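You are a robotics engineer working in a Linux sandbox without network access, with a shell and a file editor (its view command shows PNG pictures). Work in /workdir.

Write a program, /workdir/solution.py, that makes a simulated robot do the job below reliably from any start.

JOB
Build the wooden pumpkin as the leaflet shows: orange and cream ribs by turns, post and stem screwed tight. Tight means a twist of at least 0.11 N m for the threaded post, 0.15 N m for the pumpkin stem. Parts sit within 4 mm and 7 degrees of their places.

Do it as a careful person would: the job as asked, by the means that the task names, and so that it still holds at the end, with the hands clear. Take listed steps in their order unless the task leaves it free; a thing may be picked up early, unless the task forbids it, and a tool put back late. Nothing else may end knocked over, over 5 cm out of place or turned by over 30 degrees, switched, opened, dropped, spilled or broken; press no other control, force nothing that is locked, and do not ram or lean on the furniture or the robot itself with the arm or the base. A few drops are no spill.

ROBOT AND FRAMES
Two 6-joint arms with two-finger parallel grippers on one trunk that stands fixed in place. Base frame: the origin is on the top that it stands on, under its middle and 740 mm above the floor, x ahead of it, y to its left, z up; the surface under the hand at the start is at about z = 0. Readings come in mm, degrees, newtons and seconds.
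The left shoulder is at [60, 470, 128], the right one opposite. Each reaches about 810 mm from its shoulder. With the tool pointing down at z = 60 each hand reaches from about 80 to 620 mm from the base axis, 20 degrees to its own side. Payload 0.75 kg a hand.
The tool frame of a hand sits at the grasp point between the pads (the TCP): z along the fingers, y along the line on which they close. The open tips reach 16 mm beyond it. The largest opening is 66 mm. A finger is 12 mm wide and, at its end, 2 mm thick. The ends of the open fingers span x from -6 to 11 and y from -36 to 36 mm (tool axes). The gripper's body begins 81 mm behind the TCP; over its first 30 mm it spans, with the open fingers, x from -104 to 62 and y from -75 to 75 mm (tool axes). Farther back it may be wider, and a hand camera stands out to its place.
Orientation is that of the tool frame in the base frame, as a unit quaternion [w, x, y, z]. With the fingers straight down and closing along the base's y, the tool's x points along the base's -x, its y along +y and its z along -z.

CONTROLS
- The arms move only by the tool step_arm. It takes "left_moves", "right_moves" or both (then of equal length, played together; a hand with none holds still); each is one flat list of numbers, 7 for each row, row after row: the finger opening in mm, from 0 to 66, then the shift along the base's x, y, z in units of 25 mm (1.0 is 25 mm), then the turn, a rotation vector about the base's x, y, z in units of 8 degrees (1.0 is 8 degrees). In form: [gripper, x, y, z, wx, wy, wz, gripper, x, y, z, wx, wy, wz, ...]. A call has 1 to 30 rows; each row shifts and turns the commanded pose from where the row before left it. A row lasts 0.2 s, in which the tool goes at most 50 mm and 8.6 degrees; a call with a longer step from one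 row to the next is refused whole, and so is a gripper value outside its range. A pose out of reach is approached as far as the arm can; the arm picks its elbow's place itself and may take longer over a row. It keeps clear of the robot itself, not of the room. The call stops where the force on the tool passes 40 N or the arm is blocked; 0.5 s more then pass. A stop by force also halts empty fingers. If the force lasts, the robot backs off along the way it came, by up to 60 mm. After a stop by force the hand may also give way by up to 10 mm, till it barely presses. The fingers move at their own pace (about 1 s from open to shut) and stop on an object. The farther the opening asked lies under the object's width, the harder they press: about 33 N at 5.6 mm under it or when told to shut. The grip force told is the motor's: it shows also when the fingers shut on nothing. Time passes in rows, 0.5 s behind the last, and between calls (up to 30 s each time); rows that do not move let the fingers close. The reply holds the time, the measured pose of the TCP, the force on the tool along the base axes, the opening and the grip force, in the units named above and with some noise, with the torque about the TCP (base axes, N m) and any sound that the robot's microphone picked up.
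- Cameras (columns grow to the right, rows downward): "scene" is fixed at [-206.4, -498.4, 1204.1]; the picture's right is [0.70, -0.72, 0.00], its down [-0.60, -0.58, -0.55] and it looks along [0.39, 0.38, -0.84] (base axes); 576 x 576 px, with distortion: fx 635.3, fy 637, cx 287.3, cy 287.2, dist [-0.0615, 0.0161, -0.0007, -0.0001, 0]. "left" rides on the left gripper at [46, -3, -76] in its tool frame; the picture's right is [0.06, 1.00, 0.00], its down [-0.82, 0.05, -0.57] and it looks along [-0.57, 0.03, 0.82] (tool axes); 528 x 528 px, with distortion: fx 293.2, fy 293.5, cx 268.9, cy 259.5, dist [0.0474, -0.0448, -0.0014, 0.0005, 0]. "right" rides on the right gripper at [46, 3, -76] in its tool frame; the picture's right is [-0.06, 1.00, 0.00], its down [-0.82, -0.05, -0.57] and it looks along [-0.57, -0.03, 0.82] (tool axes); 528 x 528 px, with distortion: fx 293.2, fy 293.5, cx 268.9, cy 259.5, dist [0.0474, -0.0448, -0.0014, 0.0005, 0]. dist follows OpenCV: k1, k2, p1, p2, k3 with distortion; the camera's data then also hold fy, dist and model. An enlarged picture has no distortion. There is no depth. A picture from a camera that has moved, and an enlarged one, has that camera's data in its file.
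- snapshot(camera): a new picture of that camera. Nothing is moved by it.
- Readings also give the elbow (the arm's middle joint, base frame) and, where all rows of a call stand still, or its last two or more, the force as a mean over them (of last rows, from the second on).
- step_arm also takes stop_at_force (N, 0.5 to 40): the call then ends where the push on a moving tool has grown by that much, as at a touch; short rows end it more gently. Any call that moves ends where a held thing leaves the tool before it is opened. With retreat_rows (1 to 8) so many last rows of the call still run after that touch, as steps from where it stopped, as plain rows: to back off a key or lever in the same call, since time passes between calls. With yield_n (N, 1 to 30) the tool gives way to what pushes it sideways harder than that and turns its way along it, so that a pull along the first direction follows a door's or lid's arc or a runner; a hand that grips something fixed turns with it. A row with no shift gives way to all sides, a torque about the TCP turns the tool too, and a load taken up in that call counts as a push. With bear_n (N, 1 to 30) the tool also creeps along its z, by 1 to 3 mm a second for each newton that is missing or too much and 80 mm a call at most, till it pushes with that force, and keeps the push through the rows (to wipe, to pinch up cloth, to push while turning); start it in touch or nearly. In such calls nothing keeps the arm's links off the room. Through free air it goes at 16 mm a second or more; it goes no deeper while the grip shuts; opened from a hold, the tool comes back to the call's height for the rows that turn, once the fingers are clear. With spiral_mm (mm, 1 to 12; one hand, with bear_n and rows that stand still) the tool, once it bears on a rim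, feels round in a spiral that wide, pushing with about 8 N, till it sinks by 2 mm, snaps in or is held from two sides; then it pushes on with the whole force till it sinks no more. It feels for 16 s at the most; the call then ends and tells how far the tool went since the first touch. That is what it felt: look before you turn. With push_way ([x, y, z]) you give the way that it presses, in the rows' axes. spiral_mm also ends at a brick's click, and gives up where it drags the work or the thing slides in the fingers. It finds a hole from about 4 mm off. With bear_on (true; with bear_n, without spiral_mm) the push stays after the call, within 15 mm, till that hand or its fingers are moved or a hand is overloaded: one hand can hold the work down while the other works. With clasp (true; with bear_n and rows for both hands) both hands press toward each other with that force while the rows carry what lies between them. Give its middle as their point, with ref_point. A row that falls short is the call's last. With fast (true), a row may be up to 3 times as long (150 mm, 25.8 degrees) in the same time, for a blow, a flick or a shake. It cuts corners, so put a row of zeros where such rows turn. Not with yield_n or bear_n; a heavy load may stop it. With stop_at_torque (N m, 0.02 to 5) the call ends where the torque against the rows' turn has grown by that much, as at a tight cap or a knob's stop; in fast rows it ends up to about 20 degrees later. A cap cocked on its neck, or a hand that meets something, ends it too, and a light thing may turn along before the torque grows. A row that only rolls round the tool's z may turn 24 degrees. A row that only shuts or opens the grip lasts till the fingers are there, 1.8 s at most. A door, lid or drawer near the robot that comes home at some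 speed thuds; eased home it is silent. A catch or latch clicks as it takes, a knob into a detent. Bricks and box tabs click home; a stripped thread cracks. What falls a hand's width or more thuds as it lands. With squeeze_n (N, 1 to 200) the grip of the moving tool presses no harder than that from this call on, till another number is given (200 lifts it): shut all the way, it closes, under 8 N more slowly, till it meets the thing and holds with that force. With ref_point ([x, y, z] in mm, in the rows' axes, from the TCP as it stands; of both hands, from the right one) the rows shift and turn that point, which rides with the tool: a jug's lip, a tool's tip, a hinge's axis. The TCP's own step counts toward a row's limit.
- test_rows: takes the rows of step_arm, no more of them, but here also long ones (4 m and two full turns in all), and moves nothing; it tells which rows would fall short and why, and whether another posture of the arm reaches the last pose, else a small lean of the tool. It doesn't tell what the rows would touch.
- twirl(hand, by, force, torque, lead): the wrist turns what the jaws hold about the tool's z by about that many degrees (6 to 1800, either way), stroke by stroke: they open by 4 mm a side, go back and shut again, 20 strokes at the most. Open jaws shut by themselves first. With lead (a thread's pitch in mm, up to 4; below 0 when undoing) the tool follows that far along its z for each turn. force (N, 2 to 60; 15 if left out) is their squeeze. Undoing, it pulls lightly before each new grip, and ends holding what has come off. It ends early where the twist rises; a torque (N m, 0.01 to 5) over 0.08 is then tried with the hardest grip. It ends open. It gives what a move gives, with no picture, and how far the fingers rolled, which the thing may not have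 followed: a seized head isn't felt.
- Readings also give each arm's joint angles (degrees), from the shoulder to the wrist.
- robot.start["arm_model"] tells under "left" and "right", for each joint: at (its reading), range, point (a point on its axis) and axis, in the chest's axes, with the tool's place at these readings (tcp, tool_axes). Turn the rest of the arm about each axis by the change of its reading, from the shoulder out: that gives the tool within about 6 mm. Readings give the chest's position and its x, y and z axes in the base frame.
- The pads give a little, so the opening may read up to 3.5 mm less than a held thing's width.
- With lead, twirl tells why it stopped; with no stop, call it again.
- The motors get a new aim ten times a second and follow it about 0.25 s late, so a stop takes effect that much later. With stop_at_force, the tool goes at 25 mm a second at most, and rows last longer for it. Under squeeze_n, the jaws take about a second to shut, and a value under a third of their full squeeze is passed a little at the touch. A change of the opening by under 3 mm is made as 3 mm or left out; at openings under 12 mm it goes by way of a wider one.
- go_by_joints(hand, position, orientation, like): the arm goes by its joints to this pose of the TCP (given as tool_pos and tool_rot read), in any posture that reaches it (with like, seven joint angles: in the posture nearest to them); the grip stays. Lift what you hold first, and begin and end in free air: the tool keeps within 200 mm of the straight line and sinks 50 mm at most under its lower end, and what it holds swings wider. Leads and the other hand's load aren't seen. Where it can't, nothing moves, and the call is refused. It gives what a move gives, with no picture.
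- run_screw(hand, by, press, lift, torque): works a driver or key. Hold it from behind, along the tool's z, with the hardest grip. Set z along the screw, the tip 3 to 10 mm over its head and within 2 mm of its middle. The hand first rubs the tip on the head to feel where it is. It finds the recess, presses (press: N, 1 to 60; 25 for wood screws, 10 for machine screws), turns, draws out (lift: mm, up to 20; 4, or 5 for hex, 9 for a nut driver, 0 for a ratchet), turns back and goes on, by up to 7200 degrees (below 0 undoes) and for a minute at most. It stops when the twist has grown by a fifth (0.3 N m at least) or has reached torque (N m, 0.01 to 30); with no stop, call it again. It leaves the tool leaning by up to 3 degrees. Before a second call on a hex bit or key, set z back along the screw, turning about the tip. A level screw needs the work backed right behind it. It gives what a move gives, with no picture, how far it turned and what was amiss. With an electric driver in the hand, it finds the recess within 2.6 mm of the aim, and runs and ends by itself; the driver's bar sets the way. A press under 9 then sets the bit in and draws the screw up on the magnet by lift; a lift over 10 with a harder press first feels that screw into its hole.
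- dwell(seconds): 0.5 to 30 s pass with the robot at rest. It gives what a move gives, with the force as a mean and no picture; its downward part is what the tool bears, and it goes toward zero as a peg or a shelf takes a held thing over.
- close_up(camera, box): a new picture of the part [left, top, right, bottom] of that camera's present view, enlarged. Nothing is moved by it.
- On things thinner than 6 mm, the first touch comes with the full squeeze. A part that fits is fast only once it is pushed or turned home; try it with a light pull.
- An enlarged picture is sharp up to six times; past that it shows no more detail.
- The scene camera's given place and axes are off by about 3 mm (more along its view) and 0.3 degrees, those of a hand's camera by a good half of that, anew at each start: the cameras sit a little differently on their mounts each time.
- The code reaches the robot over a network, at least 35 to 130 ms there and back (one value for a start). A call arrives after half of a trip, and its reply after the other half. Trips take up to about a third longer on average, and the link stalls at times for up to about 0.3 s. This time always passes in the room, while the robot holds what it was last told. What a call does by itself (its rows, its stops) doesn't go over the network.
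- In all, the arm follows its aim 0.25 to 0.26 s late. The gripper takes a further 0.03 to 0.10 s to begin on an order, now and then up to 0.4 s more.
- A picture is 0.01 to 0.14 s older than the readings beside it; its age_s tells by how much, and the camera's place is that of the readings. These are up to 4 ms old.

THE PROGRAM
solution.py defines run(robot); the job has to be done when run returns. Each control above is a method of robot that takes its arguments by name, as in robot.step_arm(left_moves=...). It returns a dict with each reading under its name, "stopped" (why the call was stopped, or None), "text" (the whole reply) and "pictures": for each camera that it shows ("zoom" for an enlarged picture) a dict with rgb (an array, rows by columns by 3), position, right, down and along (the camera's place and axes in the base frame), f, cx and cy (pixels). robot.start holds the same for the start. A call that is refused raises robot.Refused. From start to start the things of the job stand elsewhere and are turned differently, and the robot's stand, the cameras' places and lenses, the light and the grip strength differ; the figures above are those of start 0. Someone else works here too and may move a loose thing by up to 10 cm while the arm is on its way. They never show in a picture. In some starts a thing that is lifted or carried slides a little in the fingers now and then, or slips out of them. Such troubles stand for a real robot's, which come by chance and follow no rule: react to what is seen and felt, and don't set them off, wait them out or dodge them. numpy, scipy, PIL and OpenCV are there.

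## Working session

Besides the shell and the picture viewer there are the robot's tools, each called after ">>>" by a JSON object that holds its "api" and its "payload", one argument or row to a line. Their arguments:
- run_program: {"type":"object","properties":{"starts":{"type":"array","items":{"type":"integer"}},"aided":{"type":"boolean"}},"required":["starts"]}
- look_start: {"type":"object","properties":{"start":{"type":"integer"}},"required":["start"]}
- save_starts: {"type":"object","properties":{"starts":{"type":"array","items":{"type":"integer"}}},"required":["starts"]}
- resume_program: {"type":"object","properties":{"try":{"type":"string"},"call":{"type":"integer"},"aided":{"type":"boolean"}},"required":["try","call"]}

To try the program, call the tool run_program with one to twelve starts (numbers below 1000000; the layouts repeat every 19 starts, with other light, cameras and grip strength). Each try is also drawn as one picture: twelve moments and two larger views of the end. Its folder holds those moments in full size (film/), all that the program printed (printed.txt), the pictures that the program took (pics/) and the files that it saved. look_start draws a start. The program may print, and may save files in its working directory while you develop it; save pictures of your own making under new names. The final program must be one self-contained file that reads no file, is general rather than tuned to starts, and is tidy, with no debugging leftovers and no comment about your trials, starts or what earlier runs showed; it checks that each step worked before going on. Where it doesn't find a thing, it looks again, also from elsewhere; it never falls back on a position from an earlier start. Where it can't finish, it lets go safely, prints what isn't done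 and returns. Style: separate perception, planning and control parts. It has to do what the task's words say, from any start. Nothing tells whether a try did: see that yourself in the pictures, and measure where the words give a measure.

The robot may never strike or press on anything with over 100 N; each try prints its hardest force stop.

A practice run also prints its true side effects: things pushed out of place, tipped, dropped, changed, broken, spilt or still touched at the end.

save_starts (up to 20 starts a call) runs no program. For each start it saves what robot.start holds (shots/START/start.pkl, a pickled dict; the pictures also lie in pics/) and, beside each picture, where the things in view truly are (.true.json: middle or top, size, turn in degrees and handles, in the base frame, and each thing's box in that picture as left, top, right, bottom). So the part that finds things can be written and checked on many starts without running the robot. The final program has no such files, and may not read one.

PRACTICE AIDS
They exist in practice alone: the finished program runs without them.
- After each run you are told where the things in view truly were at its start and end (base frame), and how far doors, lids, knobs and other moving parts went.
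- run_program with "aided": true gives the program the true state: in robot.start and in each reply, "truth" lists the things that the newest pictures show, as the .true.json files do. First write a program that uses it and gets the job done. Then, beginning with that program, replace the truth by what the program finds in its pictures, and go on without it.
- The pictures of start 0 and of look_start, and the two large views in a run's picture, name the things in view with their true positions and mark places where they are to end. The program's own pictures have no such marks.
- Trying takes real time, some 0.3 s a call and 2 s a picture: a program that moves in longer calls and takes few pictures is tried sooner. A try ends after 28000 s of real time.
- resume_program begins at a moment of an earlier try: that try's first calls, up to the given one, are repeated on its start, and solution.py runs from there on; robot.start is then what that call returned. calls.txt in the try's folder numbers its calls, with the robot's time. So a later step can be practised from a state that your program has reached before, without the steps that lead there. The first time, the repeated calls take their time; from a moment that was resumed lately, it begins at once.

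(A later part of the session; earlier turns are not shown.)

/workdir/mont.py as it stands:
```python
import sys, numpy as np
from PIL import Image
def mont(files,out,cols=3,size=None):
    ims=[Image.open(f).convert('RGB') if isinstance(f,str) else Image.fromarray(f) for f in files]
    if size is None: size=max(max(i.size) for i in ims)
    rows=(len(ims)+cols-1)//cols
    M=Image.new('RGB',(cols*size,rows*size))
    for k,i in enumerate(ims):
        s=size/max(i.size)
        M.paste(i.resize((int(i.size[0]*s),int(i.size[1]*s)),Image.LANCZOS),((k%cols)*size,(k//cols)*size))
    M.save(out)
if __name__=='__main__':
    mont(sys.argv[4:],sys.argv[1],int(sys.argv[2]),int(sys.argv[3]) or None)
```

```bash
cd /workdir && cat src/d_vision.py
```

```text
# =====================================================================================
# Perception: pictures, and fitting shapes to their edges
# =====================================================================================

class Frame:
    """A pose that rides on a parent frame."""

    def __init__(self, local, parent=None):
        self.local, self.parent = local, parent

    def world(self):
        return self.local if self.parent is None else self.parent.world() @ self.local

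    def put(self, place):
        self.local = place if self.parent is None else inverse(self.parent.world()) @ place

    def attach(self, parent):
        place, self.parent = self.world(), parent
        self.put(place)

    def chain(self):
        return [self] + ([] if self.parent is None else self.parent.chain())


class Body:
    """A shape of one material on a frame."""

    def __init__(self, shape, frame, material=None):
        self.shape, self.frame, self.material = shape, frame, material

    def world(self):
        return self.frame.world()


def distances_to(bodies, points):
    """How far each point is from the nearest of some bodies; negative inside."""
    return np.min([body.shape.distance(carry(inverse(body.world()), points)) for body in bodies], 0)


def picture_pose(picture):
    return pose(squared_up(np.c_[picture["right"], picture["down"], picture["along"]]), picture["position"])


def sample(image, pixels):
    """The values of an image at any array of pixels."""
    count = pixels.size // 2
    grid = np.zeros((count // 64 + 1, 64, 2), np.float32)
    grid.reshape(-1, 2)[:count] = pixels.reshape(-1, 2)
    values = cv2.remap(image, grid, None, cv2.INTER_LINEAR, borderMode=cv2.BORDER_REPLICATE)
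    return values.reshape(-1, *image.shape[2:])[:count].reshape(pixels.shape[:-1] + image.shape[2:])


class View:
    """One picture, its lens, and the frame of the camera that took it."""
    GREY = np.array([0.13, -0.06])
    COLOURS = {"table": (0, 0, 0), "paper": (0.35, 0.14, -0.09), "pine": (0, 0.31, -0.36), "cream": (0, 0.25, -0.29),
               "walnut": (-0.35, 0.41, -0.35), "bark": (-0.5, 0.34, -0.42), "orange": (-0.4, 0.69, -0.71),
               "green": (-0.45, 0.03, -0.49)}

    def __init__(self, picture, frame, table_colour=None):
        self.rgb, self.frame = picture["rgb"], frame
        self.size = np.array(self.rgb.shape[1::-1])
        self.focal = np.array([picture["f"], picture.get("fy", picture["f"])], float)
        self.centre = np.array([picture["cx"], picture["cy"]], float)
        self.distortion = np.array(picture.get("dist", np.zeros(5)), float)
        logs = np.log(cv2.GaussianBlur(self.rgb.astype(np.float32), (0, 0), 0.6) + 10)
        red, green, blue = np.moveaxis(logs, -1, 0)
        self.features = np.dstack([0.35 * red + 0.5 * green + 0.15 * blue, red - green, blue - green])
        self.table_colour = self.find_table_colour() if table_colour is None else table_colour
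        self.masks = {}

    def find_table_colour(self):
        """Lightness, redness and blueness of the table top, against which all colours are judged."""
        pixels = self.project(np.mgrid[60:560:10, -560:560:10, 0:1].reshape(3, -1).T)
        colours = sample(self.features, pixels[self.contains(pixels)])
        coolness = colours[:, 2] - colours[:, 1]
        return np.median(colours[coolness >= np.percentile(coolness, 90) - 0.08], 0)

    def mask(self, material):
        """How much each pixel looks like this material, from 0 to 1."""
        if material not in self.masks:
            colour = np.array(self.COLOURS[material])
            hue, depth = unit(colour[1:] - self.GREY), length(colour[1:] - self.GREY)
            scales = np.array([[1 / 0.45, 0, 0], [0, *hue / (0.025 + 0.17 * depth)],
                               [0, *hue[::-1] * [-1, 1] / (0.027 + 0.05 * depth)]], np.float32)
            apart = (((self.features - (self.table_colour + colour).astype(np.float32)) @ scales.T) ** 2).sum(-1)
            self.masks[material] = 1 / (1 + (apart / 5) ** 3)
        return self.masks[material]

    def eye(self):
        return self.frame.world()[:3, 3]

    def project(self, points, own=np.eye(4)):
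        """The pixels of points given in the pose `own`."""
        seen = carry(inverse(self.frame.world()) @ own, points)
        flat = np.clip(seen[..., :2] / np.maximum(seen[..., 2:], 1e-3), -20, 20)
        if self.distortion.any():
            k1, k2, p1, p2, _ = self.distortion
            x, y = flat[..., 0], flat[..., 1]
            r2 = np.minimum(x * x + y * y, 1.7)
            flat = flat * (1 + r2 * (k1 + k2 * r2))[..., None] + np.stack(
                [2 * p1 * x * y + p2 * (r2 + 2 * x * x), p1 * (r2 + 2 * y * y) + 2 * p2 * x * y], -1)
        return flat * self.focal + self.centre

    def contains(self, pixels, border=3):
        return ((pixels >= border) & (pixels <= self.size - 1 - border)).all(-1)

    def scale(self, point):
        """Pixels to the millimetre at a point."""
        return self.focal[0] / max(carry(inverse(self.frame.world()), point)[2], 1.0)

    def covered(self, bodies=(), balls=()):
        """Which pixels show one of these bodies or balls (x, y, z, radius)."""
        result = np.zeros(self.rgb.shape[:2], np.uint8)
        ahead = inverse(self.frame.world())
        for body in bodies:
            if carry(ahead @ body.world(), body.shape.middle)[2] > body.shape.radius / 2:
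                for facet in itertools.chain(*(self.project(group, body.world()) for group in body.shape.facets)):
                    cv2.fillPoly(result, [np.round(facet).astype(np.int32)], 1)
        for *middle, radius in balls:
            if carry(ahead, middle)[2] > 1.2 * radius:
                pixel = np.round(self.project(middle)).astype(int)
                cv2.circle(result, pixel, round(radius * self.scale(middle)), 1, -1)
        return result > 0


class Blockers:
    """The bodies, and the balls (x, y, z, radius) of the arms, that may stand in a camera's way."""

    def __init__(self, bodies=(), balls=np.zeros((0, 4))):
        self.bodies, self.balls = bodies, balls

    def hide(self, points, eye, owner=None, margin=1.0):
        balls = self.balls[length(self.balls[:, :3] - eye) > self.balls[:, 3] + 4]
        middles, rays = balls[:, :3] - eye, points - eye
        along = np.clip(unit(rays) @ middles.T, 0, length(rays)[:, None])
        apart = (middles ** 2).sum(1) + along * (along - 2 * unit(rays) @ middles.T)
        result = (apart < (balls[:, 3] + margin) ** 2).any(1)
        for body in self.bodies:
            shape, into = body.shape, inverse(body.world())
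            grow = -0.6 if body is owner else margin
            starts = carry(into, points)
            ways = carry(into, eye) - starts
            ways = np.where(np.abs(ways) < 1e-6, 1e-6, ways)
            one, other = (shape.low - grow - starts) / ways, (shape.high + grow - starts) / ways
            enter = np.maximum(np.minimum(one, other).max(1), (0 if body is owner else 4 * margin) / length(ways))
            leave = np.minimum(np.maximum(one, other).min(1), 1)
            crossing = np.flatnonzero((enter < leave) & ~result)
            if len(crossing):
                steps = enter[crossing, None] + (leave - enter)[crossing, None] * np.linspace(0.02, 0.98, 24)
                inside = shape.distance(starts[crossing, None] + steps[..., None] * ways[crossing, None]) < grow
                result[crossing] = inside.any(1)
        return result


def edges_seen(shape, eye):
    """The edge points that face an eye, given in the shape's frame; the ways out across them; the outer ones."""
    toward = unit(eye - shape.points)
    facing_a, facing_b = (shape.normal_a * toward).sum(1), (shape.normal_b * toward).sum(1)
    rim = shape.kinds >= Shape.HOLE
    outer = ~rim & ((facing_a > 0) != (facing_b > 0))
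    crease = (shape.kinds == Shape.SHARP) & (np.minimum(facing_a, facing_b) > 0.2)
    index = np.flatnonzero((outer | crease | (rim & (facing_a > 0.15)))
                           & (np.abs((shape.directions * toward).sum(1)) < 0.97))
    outward = shape.normal_b[index] + shape.normal_a[index] * ~rim[index, None]
    across = unit(np.cross(shape.directions[index], toward[index]))
    return index, across * np.where((across * outward).sum(1) < 0, -1, 1)[:, None], outer[index]


class Contour:
    """The edge points of a body that one view should show, and where the picture has them."""
    STEP = 0.5

    def __init__(self, body, view, blockers):
        self.body, self.view = body, view
        shape, own = body.shape, body.world()
        index, across, outer = edges_seen(shape, carry(inverse(own), view.eye()))
        lifted = shape.points[index] + 1.5 * (shape.kinds[index, None] >= Shape.HOLE) * shape.normal_a[index]
        shown = view.contains(view.project(shape.points[index], own))
        shown[shown] = ~blockers.hide(carry(own, lifted[shown]), view.eye(), owner=body)
        self.index, self.across, self.outer = index[shown], across[shown], outer[shown]
        self.points, self.directions = shape.points[self.index], shape.directions[self.index]
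        self.dark, self.rim = shape.kinds[self.index] == Shape.HOLE, shape.kinds[self.index] >= Shape.HOLE
        self.scale = view.scale(carry(own, shape.middle))
        self.tolerance = max(1.3, 0.5 * self.scale, view.focal[0] / 1500)

    def match(self, millimetres):
        """Look across each edge point, this far to either side, for the edge in the picture."""
        view, own = self.view, self.body.world()
        self.reach = reach = np.clip(millimetres * self.scale, 2, 40)
        pixels = view.project(self.points, own)
        ways = unit(view.project(self.points + 0.2 * self.directions, own) - pixels)
        normals = np.c_[ways[:, 1], -ways[:, 0]]
        normals *= np.sign(((view.project(self.points + 0.2 * self.across, own) - pixels) * normals).sum(1))[:, None]
        offsets = np.arange(-np.ceil(reach) - 2.5, np.ceil(reach) + 2.6, self.STEP)
        lines = pixels[:, None] + offsets[:, None] * normals[:, None]
        profile = sum(sample(view.features, lines + side * ways[:, None]) for side in (-1.2, 0, 1.2)) / 3
        step = profile[:, 7:-3] - profile[:, 3:-7]
        contrast = np.where(self.dark[:, None], np.maximum(step[..., 0], 0), length(step * [1.0, 2.5, 1.5]))
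        score = contrast / (contrast + 0.15)
        if self.body.material:
            likeness = sample(view.mask(self.body.material), lines)
            inside, outside = likeness[:, 1:-9], likeness[:, 9:-1]
            score *= np.where(self.rim[:, None], 0.4 + 0.6 * outside,
                              (0.3 + 0.7 * inside) * np.where(self.outer[:, None], 1 - 0.3 * outside, 0.7))
        offsets = offsets[5:-5]
        peak = np.zeros(contrast.shape, bool)
        peak[:, 1:-1] = (contrast[:, 1:-1] >= contrast[:, :-2]) & (contrast[:, 1:-1] > contrast[:, 2:])
        score *= peak & (contrast > 0.05)
        rows, best = np.arange(len(pixels)), np.argmax(score * np.exp(-0.7 * (offsets / reach) ** 2), 1)
        left, middle, right = (contrast[rows, np.clip(best + k, 0, len(offsets) - 1)] for k in (-1, 0, 1))
        nudge = np.clip(0.5 * (left - right) / np.minimum(left - 2 * middle + right, -1e-6), -0.5, 0.5)
        self.normals, self.strength, self.contrast = normals, score[rows, best], middle
        self.found = pixels + normals * (offsets[best] + self.STEP * nudge)[:, None]

    def misses(self):
        return ((self.found - self.view.project(self.points, self.body.world())) * self.normals).sum(1)

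    def hits(self):
        return (np.abs(self.misses()) < self.tolerance) & (self.strength > 0.12) & (self.contrast > 0.15 * self.rim)

    def slopes(self, frames):
        """How the edge points move across their edges, in pixels, as each of the frames shifts and turns."""
        camera, places = self.view.frame.world(), carry(self.body.world(), self.points)
        seen = carry(inverse(camera), places)
        scaled = self.normals * self.view.focal / seen[:, 2:]
        pull = np.c_[scaled, -(scaled * seen[:, :2]).sum(1) / seen[:, 2]] @ camera[:3, :3].T
        result = np.zeros((len(places), len(frames), 6))
        for k, frame in enumerate(frames):
            sign = (frame in self.body.frame.chain()) - (frame in self.view.frame.chain())
            if sign:
                own = frame.world()
                result[:, k] = sign * TWIST_UNITS * np.c_[pull @ own[:3, :3],
                                                          np.cross(places - own[:3, 3], pull) @ own[:3, :3]]
        return result.reshape(len(places), -1)


class Fit:
    """Moves frames till the bodies' edges lie on the edges in all the views.

    `slacks` tells for each frame that may move how far off it may be, in mm and degrees of its own axes.
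    `reach` is how many mm off the edges may be at first.
    """

    def __init__(self, views, bodies, slacks, blockers, reach=6.0):
        self.frames, self.starts = list(slacks), [frame.local for frame in slacks]
        self.changes = np.zeros((len(slacks), 6))
        self.prior = 1 / np.maximum(np.concatenate(list(slacks.values())), 1e-3) ** 2
        reaches = [0.8, 0.8]
        while reaches[0] < reach:
            reaches.insert(0, 1.5 * reaches[0])
        for count, reach in enumerate(reaches):
            if count % 3 == 0:
                contours = [Contour(body, view, blockers) for view in views for body in bodies]
                self.contours = [contour for contour in contours if len(contour.points)]
            for contour in self.contours:
                contour.match(reach)
            for share in (1.5, 1.0, 0.7):
                self._improve(share)

    def _improve(self, share):
        matrix, vector = np.diag(self.prior), -self.prior * self.changes.ravel()
        for contour in self.contours:
            misses, slopes, limit = contour.misses(), contour.slopes(self.frames), share * contour.reach
            weights = 2 * contour.strength * np.maximum(1 - (misses / limit) ** 2, 0) ** 2 / max(1.0, limit / 2) ** 2
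            matrix += slopes.T @ (weights[:, None] * slopes)
            vector += slopes.T @ (weights * misses)
        self.information = matrix
        self.changes += np.linalg.solve(matrix, vector).reshape(-1, 6)
        for frame, start, change in zip(self.frames, self.starts, self.changes):
            frame.local = start @ from_twist(change)

    def support(self, *bodies, view=None, rims=False):
        """The share of some bodies' outlines, or of their holes' rims, that lies on an edge; few points count less."""
        hits = np.concatenate([np.zeros(8)] + [c.hits()[c.rim if rims else c.outer] for c in self.contours
                                               if c.body in bodies and view in (None, c.view)])
        return hits.mean()
```

```bash
cd /workdir && cat src/f_world.py; cat dbg.py; cat x10.py; cat x14.py; cat x15.py; cat mk.sh
```

```text
# =====================================================================================
# What is known of the table
# =====================================================================================

Grasp = namedtuple("Grasp", "place width cost firm")


def pinch(x, z, lean, width, cost=0.0, heading=0.0):
    """Both ways round of a grasp that closes along y and comes from above, leaning toward +x."""
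    return [Grasp(turn(z=heading) @ shift(x, 0, z) @ turn(y=180 + lean) @ turn(z=flip), width,
                  cost + (min(abs(lean), 90) / 35) ** 2, True) for flip in (0, 180)]


def rescue_grasps(shape, spots, necks):
    """Grasps that serve only to lift a fallen plate and to pass it to the other hand.

    They take its faces from any side at the `spots`, or else its edges with the fingertips at the `necks`:
    x, z, the angle to x at which the fingers close, and the width there.
    """
    faces = [Grasp(shift(x, 0, z) @ turn(y=lean) @ turn(z=flip) @ shift(z=-6), 6, 6.0, False)
             for x, z in spots for lean in range(0, 360, 30) for flip in (0, 180)]
    edges = [Grasp(shift(x, 0, z) @ turn(y=-across) @ turn(x=side) @ turn(z=flip)
                   @ shift(z=1.5 - 6 * abs(np.sin(lean * DEG))) @ turn(y=lean) @ shift(z=-16),
                   width, 10.0 + (lean / 22) ** 2, False)
             for x, z, across, width in necks
             for side in (90, -90) for flip in (90, -90) for lean in (0, -22, 22, -44, 44)]
    return [grasp for grasp in faces + edges if (shape.distance(carry(grasp.place, PALM[:, :3])) > PALM[:, 3]).all()]


def spun(rest, step=15):
    return [turn(z=angle) @ rest for angle in range(0, 360, step)]


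class Kind:
    """What is known of a sort of thing.

    `rests` are the poses in which it stays on the table; it looks much the same in all its `flips`.
    `slots` are the radius, the mouths' heights and the number of its slots.
    A part's `tip` goes in first, `depth` deep. A `threaded` part may be held at any turn and is screwed the last bit.
    """

    def __init__(self, shapes, rests, grasps=(), tip=(0, 0, 0), depth=0.0, threaded=False, slots=None):
        self.shapes, self.rests, self.grasps, self.slots = shapes, rests, sum(grasps, []), slots
        self.firm_grasps = [grasp for grasp in self.grasps if grasp.firm]
        self.tip, self.depth, self.threaded = np.array(tip, float), depth, threaded
        self.turns = spun(np.eye(4)) if threaded else [np.eye(4)]
        self.flips = [np.eye(4)]
        if grasps and isinstance(shapes[0], Lathe):
            self.flips.append(shift(*2 * shapes[0].middle) @ turn(x=180))
        self.entry = depth - threaded * THREAD_TRAVEL
        points = np.concatenate([shape.points for shape in shapes])
        self.points = points[np.unique(np.round(points / 9), axis=0, return_index=True)[1]]


BASE_KIND = Kind([BASE, STUD], [shift(z=BASE_TOP)], slots=(SLOT_RADIUS, [0], 8))
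PLATE_RESTS = spun(shift(z=3) @ turn(x=90), 12) + spun(shift(z=3) @ turn(x=-90), 12)
RIB_KIND = Kind([RIB], PLATE_RESTS, [
    *(pinch(-8, 117, lean, 6) for lean in (-30, -20, -10, 0, 10, 20, 30)),
    *(pinch(9, 108, lean, 6, 0.2) for lean in (10, 20, 30, 40, 50)),
    *(pinch(25, 86, lean, 6, 0.6) for lean in (40, 55, 70)),
    *(pinch(-28, 116, lean, 6, 1.0) for lean in (-45, -30, -15)),
    pinch(31, 58, 90, 6, 3.0), pinch(14, 17, 135, 6, 3.0),
    rescue_grasps(RIB, [(0, -4), (14, 16), (28, 44), (27, 78), (10, 105), (-20, 115), (-45, 109)],
                  [(0, -8, 0, 27.8), (22.5, 27, -27, 25), (29.6, 58, -4, 26.1), (24.4, 85, 20, 26.1), (7, 107, 54, 25),
                   (-18, 115.4, 84, 24.3)])],
    tip=(0, 0, -RIB_TENON), depth=RIB_TENON)
LEAF_KIND = Kind([LEAF], PLATE_RESTS, [
    *(pinch(20, 35, lean, 6) for lean in (-20, -10, 0, 10, 20)),
    *(pinch(27, 32, lean, 6, 0.3) for lean in (30, 45, 60)),
    *(pinch(16 + lean / 5, 49, lean, 6, 2.0) for lean in (-10, 5, 20)),
    pinch(33, 24, 90, 6, 2.0), pinch(43, 17, 105, 6, 3.0), pinch(0, 0, 180, 6, 3.0), pinch(-2, -3, 215, 6, 3.0),
    rescue_grasps(LEAF, [(0, 0), (17, 38), (33, 24)], [(0, -6, 0, 9), (6.5, 10, -38, 12)])],
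    tip=(0, 0, -LEAF_TENON), depth=LEAF_TENON)
POST_KIND = Kind([POST, POST_STUD], spun(shift(z=10) @ turn(y=90), 10), [
    *(pinch(0, 114, lean, 20) for lean in (0, 10, 20, 30)),
    *(pinch(8, height, lean, 20, 1.0) for height in (45, 75) for lean in (60, 75, 90)),
    pinch(6, 20, 90, 20, 3.0), pinch(6, 20, 125, 20, 3.0), pinch(6, 108, 50, 20, 3.0), pinch(8, 108, 90, 20, 3.0)],
    depth=STUD_HEIGHT, threaded=True)
STEM_KIND = Kind([STEM], [np.eye(4), *spun(shift(z=12.5) @ turn(y=96), 24)], [
    *(pinch(0, 25, lean, 23) for lean in (0, 10, 20, 30)),
    *(pinch(lean / 8, 33, lean, 22, 1.5) for lean in (10, 25, 40, 55)),
    *(pinch(7, 14, lean, 24, 1.0) for lean in (45, 60, 75, 90, 105, 120, 135))],
    depth=POST_HEIGHT - CROWN_SEAT - CROWN_HEIGHT, threaded=True)
CROWN_KIND = Kind([CROWN], [np.eye(4), shift(z=CROWN_HEIGHT) @ turn(x=180)], [
    pinch(8 * np.sin(lean * DEG), 13 + 8 * np.cos(lean * DEG), lean, 58, 0, heading)
    for heading in np.arange(0, 360, 11.25) for lean in (0, 15, 30, 45, 90, 180)],
    tip=(0, 0, CROWN_RECESS), depth=POST_HEIGHT - POST_WOOD, slots=(LEAF_RADIUS, [CROWN_HEIGHT, CROWN_RECESS], 2))


class Thing:
    """A part, a holder or the base. Things that stand in another one, or are held, ride on its frame.

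    A part is `askew` if it neither sits in a place of its own nor lies flat on the table.
    """

    def __init__(self, name, kind, material, holder=None, along=0.0, height=0.0):
        self.name, self.kind, self.material = name, kind, material
        self.holder, self.home = holder, shift(0, along * HOLDER_PITCH, height)
        self.frame = Frame(self.home, holder and holder.frame)
        self.bodies = [Body(shape, self.frame, None if count else material) for count, shape in enumerate(kind.shapes)]
        self.body, self.askew = self.bodies[0], False

    def world(self):
        return self.frame.world()

    def points(self):
        return carry(self.world(), self.kind.points)


class World:
    """The things of the job, as far as they have been found, and the fixed obstacles."""

    def __init__(self, shoulders):
        self.base = Thing("base", BASE_KIND, "walnut")
        self.holders = long_rack, short_rack, block = [
            Thing(name, Kind([shape], spun(np.eye(4), 12)), "pine")
            for name, shape in (("long rack", LONG_RACK), ("short rack", SHORT_RACK), ("leaf block", LEAF_BLOCK))]
        self.ribs = [Thing(f"{colour} rib", RIB_KIND, colour, rack, start + k, HOLDER_TOP)
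                     for rack, start, colours in ((long_rack, -2, "orange orange cream cream"),
                                                  (short_rack, -1.5, "orange cream orange cream"))
                     for k, colour in enumerate(colours.split())]
        self.leaves = [Thing("leaf", LEAF_KIND, "green", block, along, HOLDER_TOP) for along in (-0.5, 0.5)]
        self.post = Thing("post", POST_KIND, "walnut", long_rack, 2, POST_FOOT)
        self.crown, self.stem = Thing("crown", CROWN_KIND, "green"), Thing("stem", STEM_KIND, "bark")
        self.things = [self.base, *self.holders, *self.ribs, *self.leaves, self.post, self.crown, self.stem]
        self.missing, self.mounted = self.standing(), {}
        pedestal = Lathe([(105, 0), (105, 20), (72, 30), (62, 150)], spacing=20, sides=12)
        self.fixtures = [Body(Lathe([(48, 0), (48, 70), (26, 90), (26, 900)], spacing=40, sides=12), Frame(np.eye(4))),
                         *(Body(pedestal, Frame(shift(x, y))) for x, y, _ in shoulders)]

    def place_leaflet(self, outline):
        self.fixtures[3:] = [Body(Prism(outline, 0, LEAFLET_HEIGHT, spacing=40), Frame(np.eye(4)), "paper")]

    def standing(self):
        """The things that are neither held nor in another one."""
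        return [thing for thing in self.things if thing.frame.parent is None]

    def unmount(self, thing):
        thing.askew |= thing.frame.parent is not None
        thing.frame.attach(None)
        self.mounted.pop(thing, None)

    def lose(self, thing):
        self.unmount(thing)
        if thing not in self.missing:
            self.missing.append(thing)

    def group(self, thing):
        """A thing and all that rides on it."""
        return [thing] + [other for other in self.things if other is not thing and thing.frame in other.frame.chain()]

    def carrier(self, thing):
        """The thing that stands on the table and bears this one; else this one."""
        return next((other for other in self.things if other.frame is thing.frame.chain()[-1]), thing)

    def rests(self, thing):
        """Whether a thing lies on the table or on something else, and not inside either."""
        points = thing.points()
        distances = np.minimum(points[:, 2], distances_to(self.bodies(without=self.group(thing)), points))
        return points[:, 2].min() > -6 and distances.min() < 8 and np.mean(distances < -3) < 0.3

    def on_stud(self, part):
        """Whether a stud reaches well into a threaded part."""
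        return part.kind.threaded and distances_to(self.bodies(without=[part]), carry(part.world(), 3 * UP)) < 0

    def bodies(self, without=()):
        return self.fixtures + [body for thing in self.things for body in thing.bodies
                                if thing not in without and self.carrier(thing) not in self.missing]



# ---- development aids ----
import time as _time, pickle as _pickle, os as _os, traceback as _tb
np.set_printoptions(linewidth=220, suppress=True, precision=2)
class _D: fuse=None; drops=0; chance=0; rng=np.random.default_rng(1); n=0; truth={}; t0=_time.process_time(); clock=0; pics=0; log=[]; cell=None; save=True; seen={}; watch=('green crown','threaded post','pumpkin stem','round pumpkin base')
import builtins as _b
def _log(*a):
    with open('log.txt','a') as f: _b.print(*a,file=f)
def print(*a,**k): _log(*a); _b.print(*a)
def say(*a): _log(f"[{_D.n:3d} {_D.clock:5.0f}s cpu{_time.process_time()-_D.t0:4.0f}]", *a)
class Spy:
    def __init__(s, robot): s.r=robot; s.start=robot.start; s.Refused=robot.Refused; s._truth(robot.start)
    def _truth(s, r):
        t=r.get('truth')
        if t:
            _D.truth=t['things'] if isinstance(t,dict) else t
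            for x in _D.truth:
                if x['name'] in _D.watch:
                    now=(*np.round(x['centre']).astype(int).tolist(),round(x['yaw']),round(x['tilt'])); old=_D.seen.get(x['name'],(9999,)*5)
                    if now[3]!=old[3] or np.abs(np.subtract(now,old)).max()>1: _D.seen[x['name']]=now; say('      TRUE',x['name'],now)
    def _sabotage(s,name,k):
        key=next((a for a in k if a.endswith('_moves')),None)
        arm=_D.cell and key and next(a for a in _D.cell.arms if key.startswith(a.side))
        if name!='step_arm' or not arm or not arm.part or _D.fuse is None or k[key][0]>1: return None
        rows=len(k[key])//7
        if _D.fuse>=rows: _D.fuse-=rows; return None
        head=k[key][:7*_D.fuse]; _D.fuse=None; _D.drops+=1; wide=min(66.0,arm.gap+6)
        mv=k[key][len(head):len(head)+14]; mv[0::7]=[wide]*(len(mv)//7)
        s.r.step_arm(**{key:(head+mv)[-210:]}); s.r.step_arm(**{key:[wide,0,0,0,0,0,0]}); z=-arm.tool.world()[:3,2]
        r=s.r.step_arm(**{key:[0.0,0,0,0,0,0,0]}); _D.n+=2; r['stopped']='SABOTAGE '+arm.part.name+f' at {arm.part.world()[:3,3].round()}'
        return r
    def __getattr__(s, name):
        def call(**k):
            r=s._sabotage(name,k) or getattr(s.r,name)(**k); _D.n+=1; _D.clock=r.get('clock',_D.clock); s._truth(r); _D.last=r
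            if 'right_ft_torque' in r: _D.move=r
            if r.get('stopped'): say('STOPPED',name,r['stopped'])
            for a in r:
                if a not in('stopped','text','truth','pictures','taken','clock') and not a.startswith(('left_','right_','chest')) and 'joints allow' not in a and 'times;' not in a: say('NOTE',name,a,':',r[a])
            return r
        return call
def _overlay(fit,view,size=528):
    im=view.rgb.copy(); 
    for c in fit.contours:
        if c.view is not view: continue
        uv=view.project(c.points,c.body.world())
        for p,o in zip(uv,c.hits()): cv2.circle(im,tuple(np.round(p*16).astype(int)),14,(0,255,0) if o else (255,0,255),-1,cv2.LINE_AA,4)
    return cv2.resize(im,(size,size),interpolation=cv2.INTER_AREA)
_Fit=Fit
class Fit(_Fit):
    def __init__(s,views,bodies,slacks,blockers,reach=6.0):
        _Fit.__init__(s,views,bodies,slacks,blockers,reach)
        names={}
        if _D.cell:
            names={t.frame:t.name for t in _D.cell.world.things}
            for a in _D.cell.arms: names[a.tool]=a.side; names[a.pads]='pads'
        _D.pics+=1; tag=f'f{_D.n:04d}_{_D.pics}'
        big=[(names.get(f,'cam'),c) for f,c in zip(s.frames,s.changes) if np.abs(c).max()>0.6]
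        say('  fit',tag,' '.join(f"{names.get(b.frame,'?').split()[-1]}:"+'/'.join(f'{s.support(b,view=v):.2f}' for v in views) for b in bodies if b.material),'|',' '.join(f'{n}{np.round(c,1)}' for n,c in big))
        for b in bodies:
            cs=[c for c in s.contours if c.body is b and c.rim.any()]
            if cs and len(bodies)<3 or cs and b.material=='green' and b.frame in slacks and np.min(slacks[b.frame])>3: say('  rims',tag,names.get(b.frame,'?'),*[f'{c.view.size[0]}:'+np.array2string(np.percentile(c.contrast[c.rim]*(np.abs(c.misses())<c.tolerance)[c.rim],[25,50,75])) for c in cs],round(s.support(b,rims=True),2))
        if _D.save: cv2.imwrite(tag+'.jpg',np.hstack([_overlay(s,v) for v in views])[...,::-1],[cv2.IMWRITE_JPEG_QUALITY,88])
_cell_init=Cell.__init__
def _ci(s,robot): _D.cell=s; _cell_init(s,robot)
Cell.__init__=_ci
def trace(cls,*names):
    for name in names:
        def wrap_(f,name=name):
            def g(s,*a,**k):
                say(name,*[getattr(x,'name',getattr(x,'side','')) for x in (s,*a) if hasattr(x,'name') or hasattr(x,'side')])
                try: return f(s,*a,**k)
                except Trouble as e: say('TROUBLE in',name,':',e); raise
            return g
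        setattr(cls,name,wrap_(getattr(cls,name)))
def truth(*words):
    for t in _D.truth:
        if any(w in t['name'] for w in words): say('  truth',t['name'],t['centre'],'yaw',t['yaw'],'tilt',t['tilt'],t['foot_top_z'])
def show_world(cell):
    for t in cell.world.things:
        if t.frame.parent is None: say('  world',t.name,t.world()[:3,3],round(bearing(t.world()[:,0]),1),'MISSING' if t in cell.world.missing else '')
_learn=Calibration.learn
def _le(s,*a):
    _learn(s,*a); say('  calib',np.array([length(w@to_twist(b@s.chain.tool(s.true(r))@s.mount)) for r,b,w in s.sightings]),s.values[[1,2,3,4,5,18,19,20,21,22,23]])
Calibration.learn=_le
def dump(cell,name):
    """checkpoint of the program's knowledge"""
    w=cell.world; frames=[t.frame for t in w.things]+[a.pads for a in cell.arms]
    st=dict(things=[(t.frame.local,None if t.frame.parent is None else frames.index(t.frame.parent)) for t in w.things],missing=[w.things.index(t) for t in w.missing],
        fixtures=w.fixtures[3:] and [(b.shape.facets[0][0][:,:2],b.shape.far) for b in w.fixtures[3:]],scene=cell.eyes.scene.frame.local,
        arms=[dict(d={k:getattr(a,k) for k in('fix','opening','command','in_step','wanted','play','most_play','owed','read','gap')},cal=a.calibration.values,pads=a.pads.local,colour=cell.eyes.cameras[a].lens.table_colour,
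                   part=a.part and w.things.index(a.part),grasp=a.grasp and tuple(a.grasp)) for a in cell.arms],mounted={w.things.index(t):x for t,x in w.mounted.items()},shares={w.things.index(t):x for t,x in cell.shares.items()})
    _pickle.dump(st,open(name+'.pkl','wb')); say('CHECKPOINT',name,'call',_D.n)
def load(cls,robot,start,path):
    spy=Spy(robot); spy.start=_pickle.load(open(f'/workdir/shots/{start}/start.pkl','rb')); cell=cls(spy); st=_pickle.load(open(path,'rb'))
    w=cell.world; frames=[t.frame for t in w.things]+[a.pads for a in cell.arms]
    for t,(l,p) in zip(w.things,st['things']): t.frame.local=l; t.frame.parent=None if p is None else frames[p]
    w.missing=[w.things[k] for k in st['missing']]
    for o,h in st['fixtures']: w.place_leaflet(o)
    cell.eyes.scene.frame.local=st['scene']; w.mounted={w.things[k]:x for k,x in st['mounted'].items()}; cell.shares={w.things[k]:x for k,x in st['shares'].items()}
    for a,d in zip(cell.arms,st['arms']):
        a.__dict__.update(d['d']); a.calibration.adopt(np.r_[d['cal'],np.zeros(24-len(d['cal']))]); a.pads.local=d['pads']; cell.eyes.cameras[a].lens.table_colour=d['colour']
        a.part=None if d['part'] is None else w.things[d['part']]; a.grasp=d['grasp'] and Grasp(*(*d['grasp'],True)[:4]); a.refresh()
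    return cell
_creep=Arm.creep; _D.creeps=[]
def _cr(s,step,point=(0,0,0),free=False):
    c0,r0,p0=s.command,s.read,carry(s.tool.world(),point); _creep(s,step,point,free)
    _D.creeps.append((_D.n,s.side,free,c0,r0,s.command,s.read,np.array(step,float),carry(s.tool.world(),point)-p0,s.most_play))
    if len(_D.creeps)%20==0: _pickle.dump(_D.creeps,open('creeps.pkl','wb'))
Arm.creep=_cr
def after(cls,name,show):
    f=getattr(cls,name)
    def g(s,*a,**k):
        n=_D.n; r=f(s,*a,**k); t=show(s,r,_D.n-n,*a,**k)
        if t: say(*t)
        return r
    setattr(cls,name,g)
def _rel(part,onto,seat): return to_twist(inverse(onto.world()@seat)@part.world())
after(Hands,'gauge',lambda s,sup,n,part,onto,seat,loose=():('   gauge',s.offset(part,onto,seat),_rel(part,onto,seat)[3:],f'sup {sup:.2f}',*[to_twist(a.pads.local) for a in s.arms if a.part]))
after(Hands,'press_in',lambda s,r,n,arm,*a:('   pressed',round(r,1),'calls',n,_D.move[arm.side+'_ft_force'],arm.most_play))
after(Hands,'off_seat',lambda s,r,n,part,onto,seat:('   OFFSEAT',part.name,r))
def _yaw(n): return next((t['yaw'] for t in _D.truth if t['name']==n),np.nan)
def _true_crown(): return wrap(_yaw('green crown')-_yaw('orange rib'),90)
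after(Job,'crown_bearing',lambda s,r,n:('   CROWN',round(r,1),'true',_true_crown()))
after(Hands,'screw_down',lambda s,r,n,part,*a:('   SCREWED',part.name,round(r,3)))
after(Planner,'route',lambda s,r,n,part,*a:('   ROUTE',part.name,r and [(l.arm.side,round(float(l.cost),1),np.round(l.grasp.place[:3,3]).tolist(),round(180-tilt(l.grasp.place))) for l in r]))
after(Eyes,'confirm',lambda s,r,n,cam,t,p,least=0:('   confirm',[c.name for c in cam],t.name,round(float(r),2),'askew' if t.askew else '',t.world()[:3,3],round(tilt(t.world()))))
after(Hands,'stroke',lambda s,r,n,arm,fr:('   stroke',round(r[0],3),r[1],'friction',round(fr,3),'calls',n,'gap',arm.gap))
after(Arm,'take',lambda s,r,n,*a:('   took',s.gap,_D.move[s.side+'_finger_force']))
trace(Hands,'pick','hover','release','screw_down')
def _fuse(s,r,n,part,g):
    _D.fuse=int(_D.rng.integers(2,75)) if _D.rng.random()<_D.chance and not getattr(part,'dropped',0) else None
    if _D.fuse: part.dropped=1
after(Arm,'take',_fuse)
def _found(s,r,n,cam,view,t,area):
    if r and t.kind.grasps:
        mid=carry(t.world(),t.body.shape.middle); near=[x for x in _D.truth if t.name.split()[-1] in x['name']]
        x=min(near,key=lambda x:length(x['centre']-mid),default=None)
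        return ('   SPOT',cam.name,t.name,'askew' if t.askew else '',mid.round(),round(tilt(t.world())),'true',x and (x['centre'],x['tilt'],x['foot_top_z']))
after(Eyes,'spot',_found)
_rate=Search.rate
def _hr(s,arm,holder,by):
    out=[]
    def rate(x,p,b): r=_rate(x,p,b); out.append(r.round(2)); return r
    Search.rate=rate
    try: r=_has(s,arm,holder,by)
    finally: Search.rate=_rate
    say('   RISEN',holder.name,r,*out); return r
_has=Eyes.has_risen; Eyes.has_risen=_hr

_succ=succeeds
def succeeds(action,*a):
    def act(*a):
        try: action(*a)
        except Trouble: raise
        except Exception: print('ERROR',_tb.format_exc()[-900:]); raise
    return _succ(act,*a)
after(Eyes,'absent',lambda s,r,n,t:('   ABSENT',[p.name for p in r],'in sight',sum(s.in_sight(p) for p in s.world.group(t)[1:])))
trace(Hands,'hand_over','swivel','withdraw')
trace(Job,'recover','take_stock')
def run(robot):
    job=Job(Spy(robot)); steps=job.steps(); _D.save=False
    try:
        while steps and job.persist(steps[0][1]):
            dump(job,"s%02d"%(16-len(steps))); steps.pop(0); _D.save=True
        if steps: job.give_up(); print("NOT DONE: "+", ".join(n for n,_ in steps))
        else: print("BUILT")
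    except Exception: print(_tb.format_exc()[-1200:])
trace(Hands,'hand_over','swivel','withdraw')
trace(Job,'recover','take_stock')
def run(robot):
    job=Job(Spy(robot)); steps=job.steps(); _D.save=False
    _D.chance=0.35; _D.rng=np.random.default_rng(int(abs(robot.start['right_ft_force'][1])*1000+abs(robot.start['left_tool_pos'][0])*10+abs(robot.start['left_tool_pos'][1])*77))
    try:
        while steps and job.persist(steps[0][1]):
            dump(job,"s%02d"%(16-len(steps))); steps.pop(0); _D.save=True
        if steps: job.give_up(); print("NOT DONE: "+", ".join(n for n,_ in steps))
        else: print("BUILT")
    except Exception: print(_tb.format_exc()[-1200:])
trace(Hands,'hand_over','swivel','withdraw')
trace(Job,'recover','take_stock')
after(Hands,'has_caught',lambda s,r,n,*a:('   CAUGHT',r))
def run(robot):
    job=load(Job,robot,218%19,'/workdir/runs/051_start218/s10.pkl'); w=job.world
    for a in job.arms: a.fix=np.eye(4); a._note(robot.start); a._rebase(); a.opening=a.gap
    w.lose(w.stem); w.stem.frame.put(shift(260,-40,200))
    job.recover()
    for n,s in job.steps()[11:]: print(n,job.persist(s))
#!/bin/bash
# build an experiment: library files + script
cat "$@" > /workdir/solution.py
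```

```bash
cd /workdir && sed -n 1,110p src/e_search.py; cat probe.py; cat p3.py | head -30; ls runs | grep -E "^06[0-9]" | tr '\n' ' '
```

```text
# =====================================================================================
# Perception: searching a picture for a thing by its colour and outline
# =====================================================================================

def first(items):
    return items[0]


def ranked(scored):
    return sorted(scored, key=first, reverse=True)


def thinned(values, most):
    return values[np.linspace(0, len(values) - 1, min(most, len(values))).astype(int)]


class Search:
    """Rates poses of a frame by whether its bodies' colours show inside their outlines and not just outside."""
    LONGEST_STEP = 12

    def __init__(self, view, frame, bodies, unseen=None, taken=None):
        """`unseen` marks the pixels that an arm may cover, `taken` those that other things account for."""
        self.view, self.bodies, self.step = view, bodies, np.clip(bodies[0].shape.radius / 5, 4, self.LONGEST_STEP)
        self.offsets = [inverse(frame.world()) @ body.world() for body in bodies]
        self.unseen = np.zeros(view.rgb.shape[:2], np.float32) if unseen is None else unseen.astype(np.float32)
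        self.masks = {body.material: view.mask(body.material) * (1 if taken is None else ~taken) for body in bodies}

    def rate(self, places, blur):
        """Scores, up to 1, for poses that all look much the same from the camera; `blur` is their spacing."""
        view, typical, scores, weights = self.view, places[len(places) // 2], [], []
        for body, offset in zip(self.bodies, self.offsets):
            shape, own = body.shape, typical @ offset
            index, across, outer = edges_seen(shape, carry(inverse(own), view.eye()))
            edge, across = thinned(shape.points[index[outer]], 40), thinned(across[outer], 40)
            margin = max(blur, 1.5 / view.scale(carry(own, shape.middle)))
            inside = np.r_[edge - min(margin, (shape.high - shape.low).min() / 2) * across, thinned(shape.skin, 20)]
            points = carry(offset, np.r_[inside, edge + 1.3 * margin * across])
            pixels = view.project(points @ np.swapaxes(places[:, :3, :3], 1, 2) + places[:, None, :3, 3])
            likeness = sample(self.masks[body.material], pixels)
            counts = view.contains(pixels, 0) * np.maximum(1 - sample(self.unseen, pixels), likeness)
            means = [(likeness * counts)[:, part].sum(1) / (0.75 * counts[:, part].sum(1) + 0.25 * count)
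                     for part, count in ((slice(len(inside)), len(inside)), (slice(len(inside), None), len(edge) + 1))]
            scores.append(means[0] * (1 - means[1]))
            weights.append(np.sqrt(shape.radius))
        return np.average(scores, 0, weights)

    def on_ground(self, rests, area):
        """Scores and poses, best first, among the poses `rests` moved about an area: its middle and half sizes."""
        view, body, spots, found = self.view, self.bodies[0], ground_spots(*area, self.step), []
        middle = carry(rests[0] @ self.offsets[0], body.shape.middle)
        width = int(np.clip(1.2 * body.shape.radius * view.scale(spots.mean(0)), 3, 99))
        pixels = view.project(spots + middle * UP)
        likely = sample(cv2.blur(self.masks[body.material], (width, width)), pixels) > 0.08
        spots = spots[likely & view.contains(pixels, -width)]
        tiles = np.round(spots[:, :2] / (0.3 * view.eye()[2]))
        for tile in np.unique(tiles, axis=0):
            near = spots[(tiles == tile).all(1)]
            for rest in rests:
                places = np.repeat(rest[None], len(near), 0)
                places[:, :3, 3] += near
                scores = self.rate(places, 0.6 * self.step)
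                found.append((scores.max(), places[scores.argmax()]))
        return ranked(found)


class EdgeSearch(Search):
    """Rates poses by the contrast across the outline, for a body that lies on a ground of its own colour."""
    LONGEST_STEP = 4

    def rate(self, places, blur):
        view, body = self.view, self.bodies[0]
        index, across, outer = edges_seen(body.shape, carry(inverse(places[len(places) // 2]), view.eye()))
        edge, across = thinned(body.shape.points[index[outer]], 60), thinned(across[outer], 60)
        margin = max(blur / 2, 1.5 / view.scale(places[0, :3, 3]))
        inside, outside = (view.project((edge + side * across) @ np.swapaxes(places[:, :3, :3], 1, 2)
                                        + places[:, None, :3, 3]) for side in (-margin, margin))
        contrast = length(sample(view.features, inside) - sample(view.features, outside))
        shown = view.contains(inside) * (1 - sample(self.unseen, inside))
        return (shown * contrast / (contrast + 0.05) * (0.5 + 0.5 * sample(self.masks[body.material], inside))).mean(1)


def in_the_air(searches, area, height=220):
    """Poses at any height and of any turn that put a body where all the views may have its colour; best first."""
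    body, step = searches[0].bodies[0], searches[0].step / 2
    shape, (middle, half_sizes) = body.shape, area
    low, high = np.r_[np.subtract(middle, half_sizes), -2 * step], np.r_[np.add(middle, half_sizes), height]
    grid = np.moveaxis(np.mgrid[tuple(slice(a, b, step) for a, b in zip(low, high))], 0, -1)
    seen, allowed = 0, grid[..., 2] > 0
    for search in searches:
        pixels = search.view.project(grid)
        inside = search.view.contains(pixels, 0)
        likeness = sample(search.masks[body.material], pixels) * inside
        seen = np.maximum(seen, likeness)
        allowed = allowed * np.maximum(likeness, 0.6 * np.maximum(sample(search.unseen, pixels), ~inside))
    hull = uniform_filter(maximum_filter(seen * allowed, 2), 3)
    dense = uniform_filter(hull, int(1.2 * shape.radius / step), mode="constant")[::2, ::2, ::2]
    spots = 2 * np.array(np.unravel_index(np.argsort(-dense, axis=None)[:2000], dense.shape)).T
    border = int(shape.radius / step) + 2
    hull, found = np.pad(hull, border), []
    strides, skin = np.array(hull.strides) // hull.itemsize, thinned(shape.skin, 40) - shape.middle
    for turned in Rotation.random(5000, random_state=0).as_matrix():
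        cells = np.round(skin @ turned.T / step).astype(int)
        scores = hull.ravel()[((spots + border) @ strides)[:, None] + cells @ strides]
        best = scores.mean(1).argmax()
        found.append((scores[best].mean(), pose(turned, low + step * spots[best]) @ shift(*-shape.middle)))
    return ranked(found)


def polish(searches, place, steps, pivot=np.eye(4), rounds=3):
    """Improve a pose by ever smaller `steps` along and about the axes of `pivot`, a pose in its own frame."""
def run(robot):
    for key, value in robot.start.items():
        if key not in ("pictures", "arm_model", "text", "chest position", "chest axes"):
            print(key, value)
exec(open('p1.py').read().split("if __name__")[0])
_s=say; exec(open('dbg.py').read().split("def dump")[1].split("_creep=")[0].join(["def dump",""]))
import pickle as _pickle
class Spy:
    def __init__(s,r): pass
def ck(run,name):
    return load(Job,None,int(run.split('start')[1])%19,f'runs/{run}/{name}.pkl')
def limit(w,arm,part,g,joints):
    balls=arm_balls(arm.chain,joints,opening_for(g))[len(UPPER_ARM):]; res=[]
    for t in w.things:
        if t is part or w.carrier(t) in w.missing: continue
        d=t.body.shape.distance(carry(inverse(t.world()),balls[:,:3]))-balls[:,3]; res.append((float(d.min().round(1)),t.name,carry(inverse(arm.chain.tool(joints)),balls[d.argmin(),:3]).round().tolist()))
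    return sorted(res,key=first)[:2]
if __name__=='__main__':
    c=ck('038_start5','s06'); w=c.world
    for r in w.ribs:
        if r in w.mounted: continue
        print(r.name,r.holder.name,round(bearing((w.base.world()@c.shares[r])[:3,0])),[round(float(c.planner.direct(r,[w.base.world()@s]).cost),1) for s in RIB_SEATS])
    print([round(bearing((w.base.world()@s)[:3,0])) for s in RIB_SEATS],[ (r.name,round(bearing(r.world()[:3,0]))) for r in w.mounted])
    r=[r for r in w.ribs if r not in w.mounted][0]; k=r.kind
    for arm in c.arms:
        picks=holds(arm.chain,k,k.grasps,[r.world()],LIFT); puts=holds(arm.chain,k,k.grasps,[w.base.world()@c.shares[r]],32)
        for g,a,b in zip(k.grasps,picks,puts):
            if a and b: print(arm.side,g.place[:3,3],round(180-tilt(g.place)),round(a[0].cost,1),round(b[0].cost,1),limit(w,arm,r,g,a[0].joints[0])[:1],limit(w,arm,r,g,b[0].joints[0]))
060_start1006 061_start1006 062_start1006 063_start1003 064_start1003 065_start1003 066_start0 067_start18 068_start1006 068_start227 068_start228 068_start246 069_start1010 069_start1011 069_start1012 069_start1013 069_start1014 069_start1015 069_start1016 069_start1017 069_start1018 069_start1019 
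```

```bash
cd /workdir && P=runs/071_start288419/pics; python3 mont.py /tmp/m1.png 4 450 $(for n in 1291 1292 1295 1296 1307 1311 1324 1330; do echo $P/${n}_zoom.png; done)
```

```text
(no output)
```

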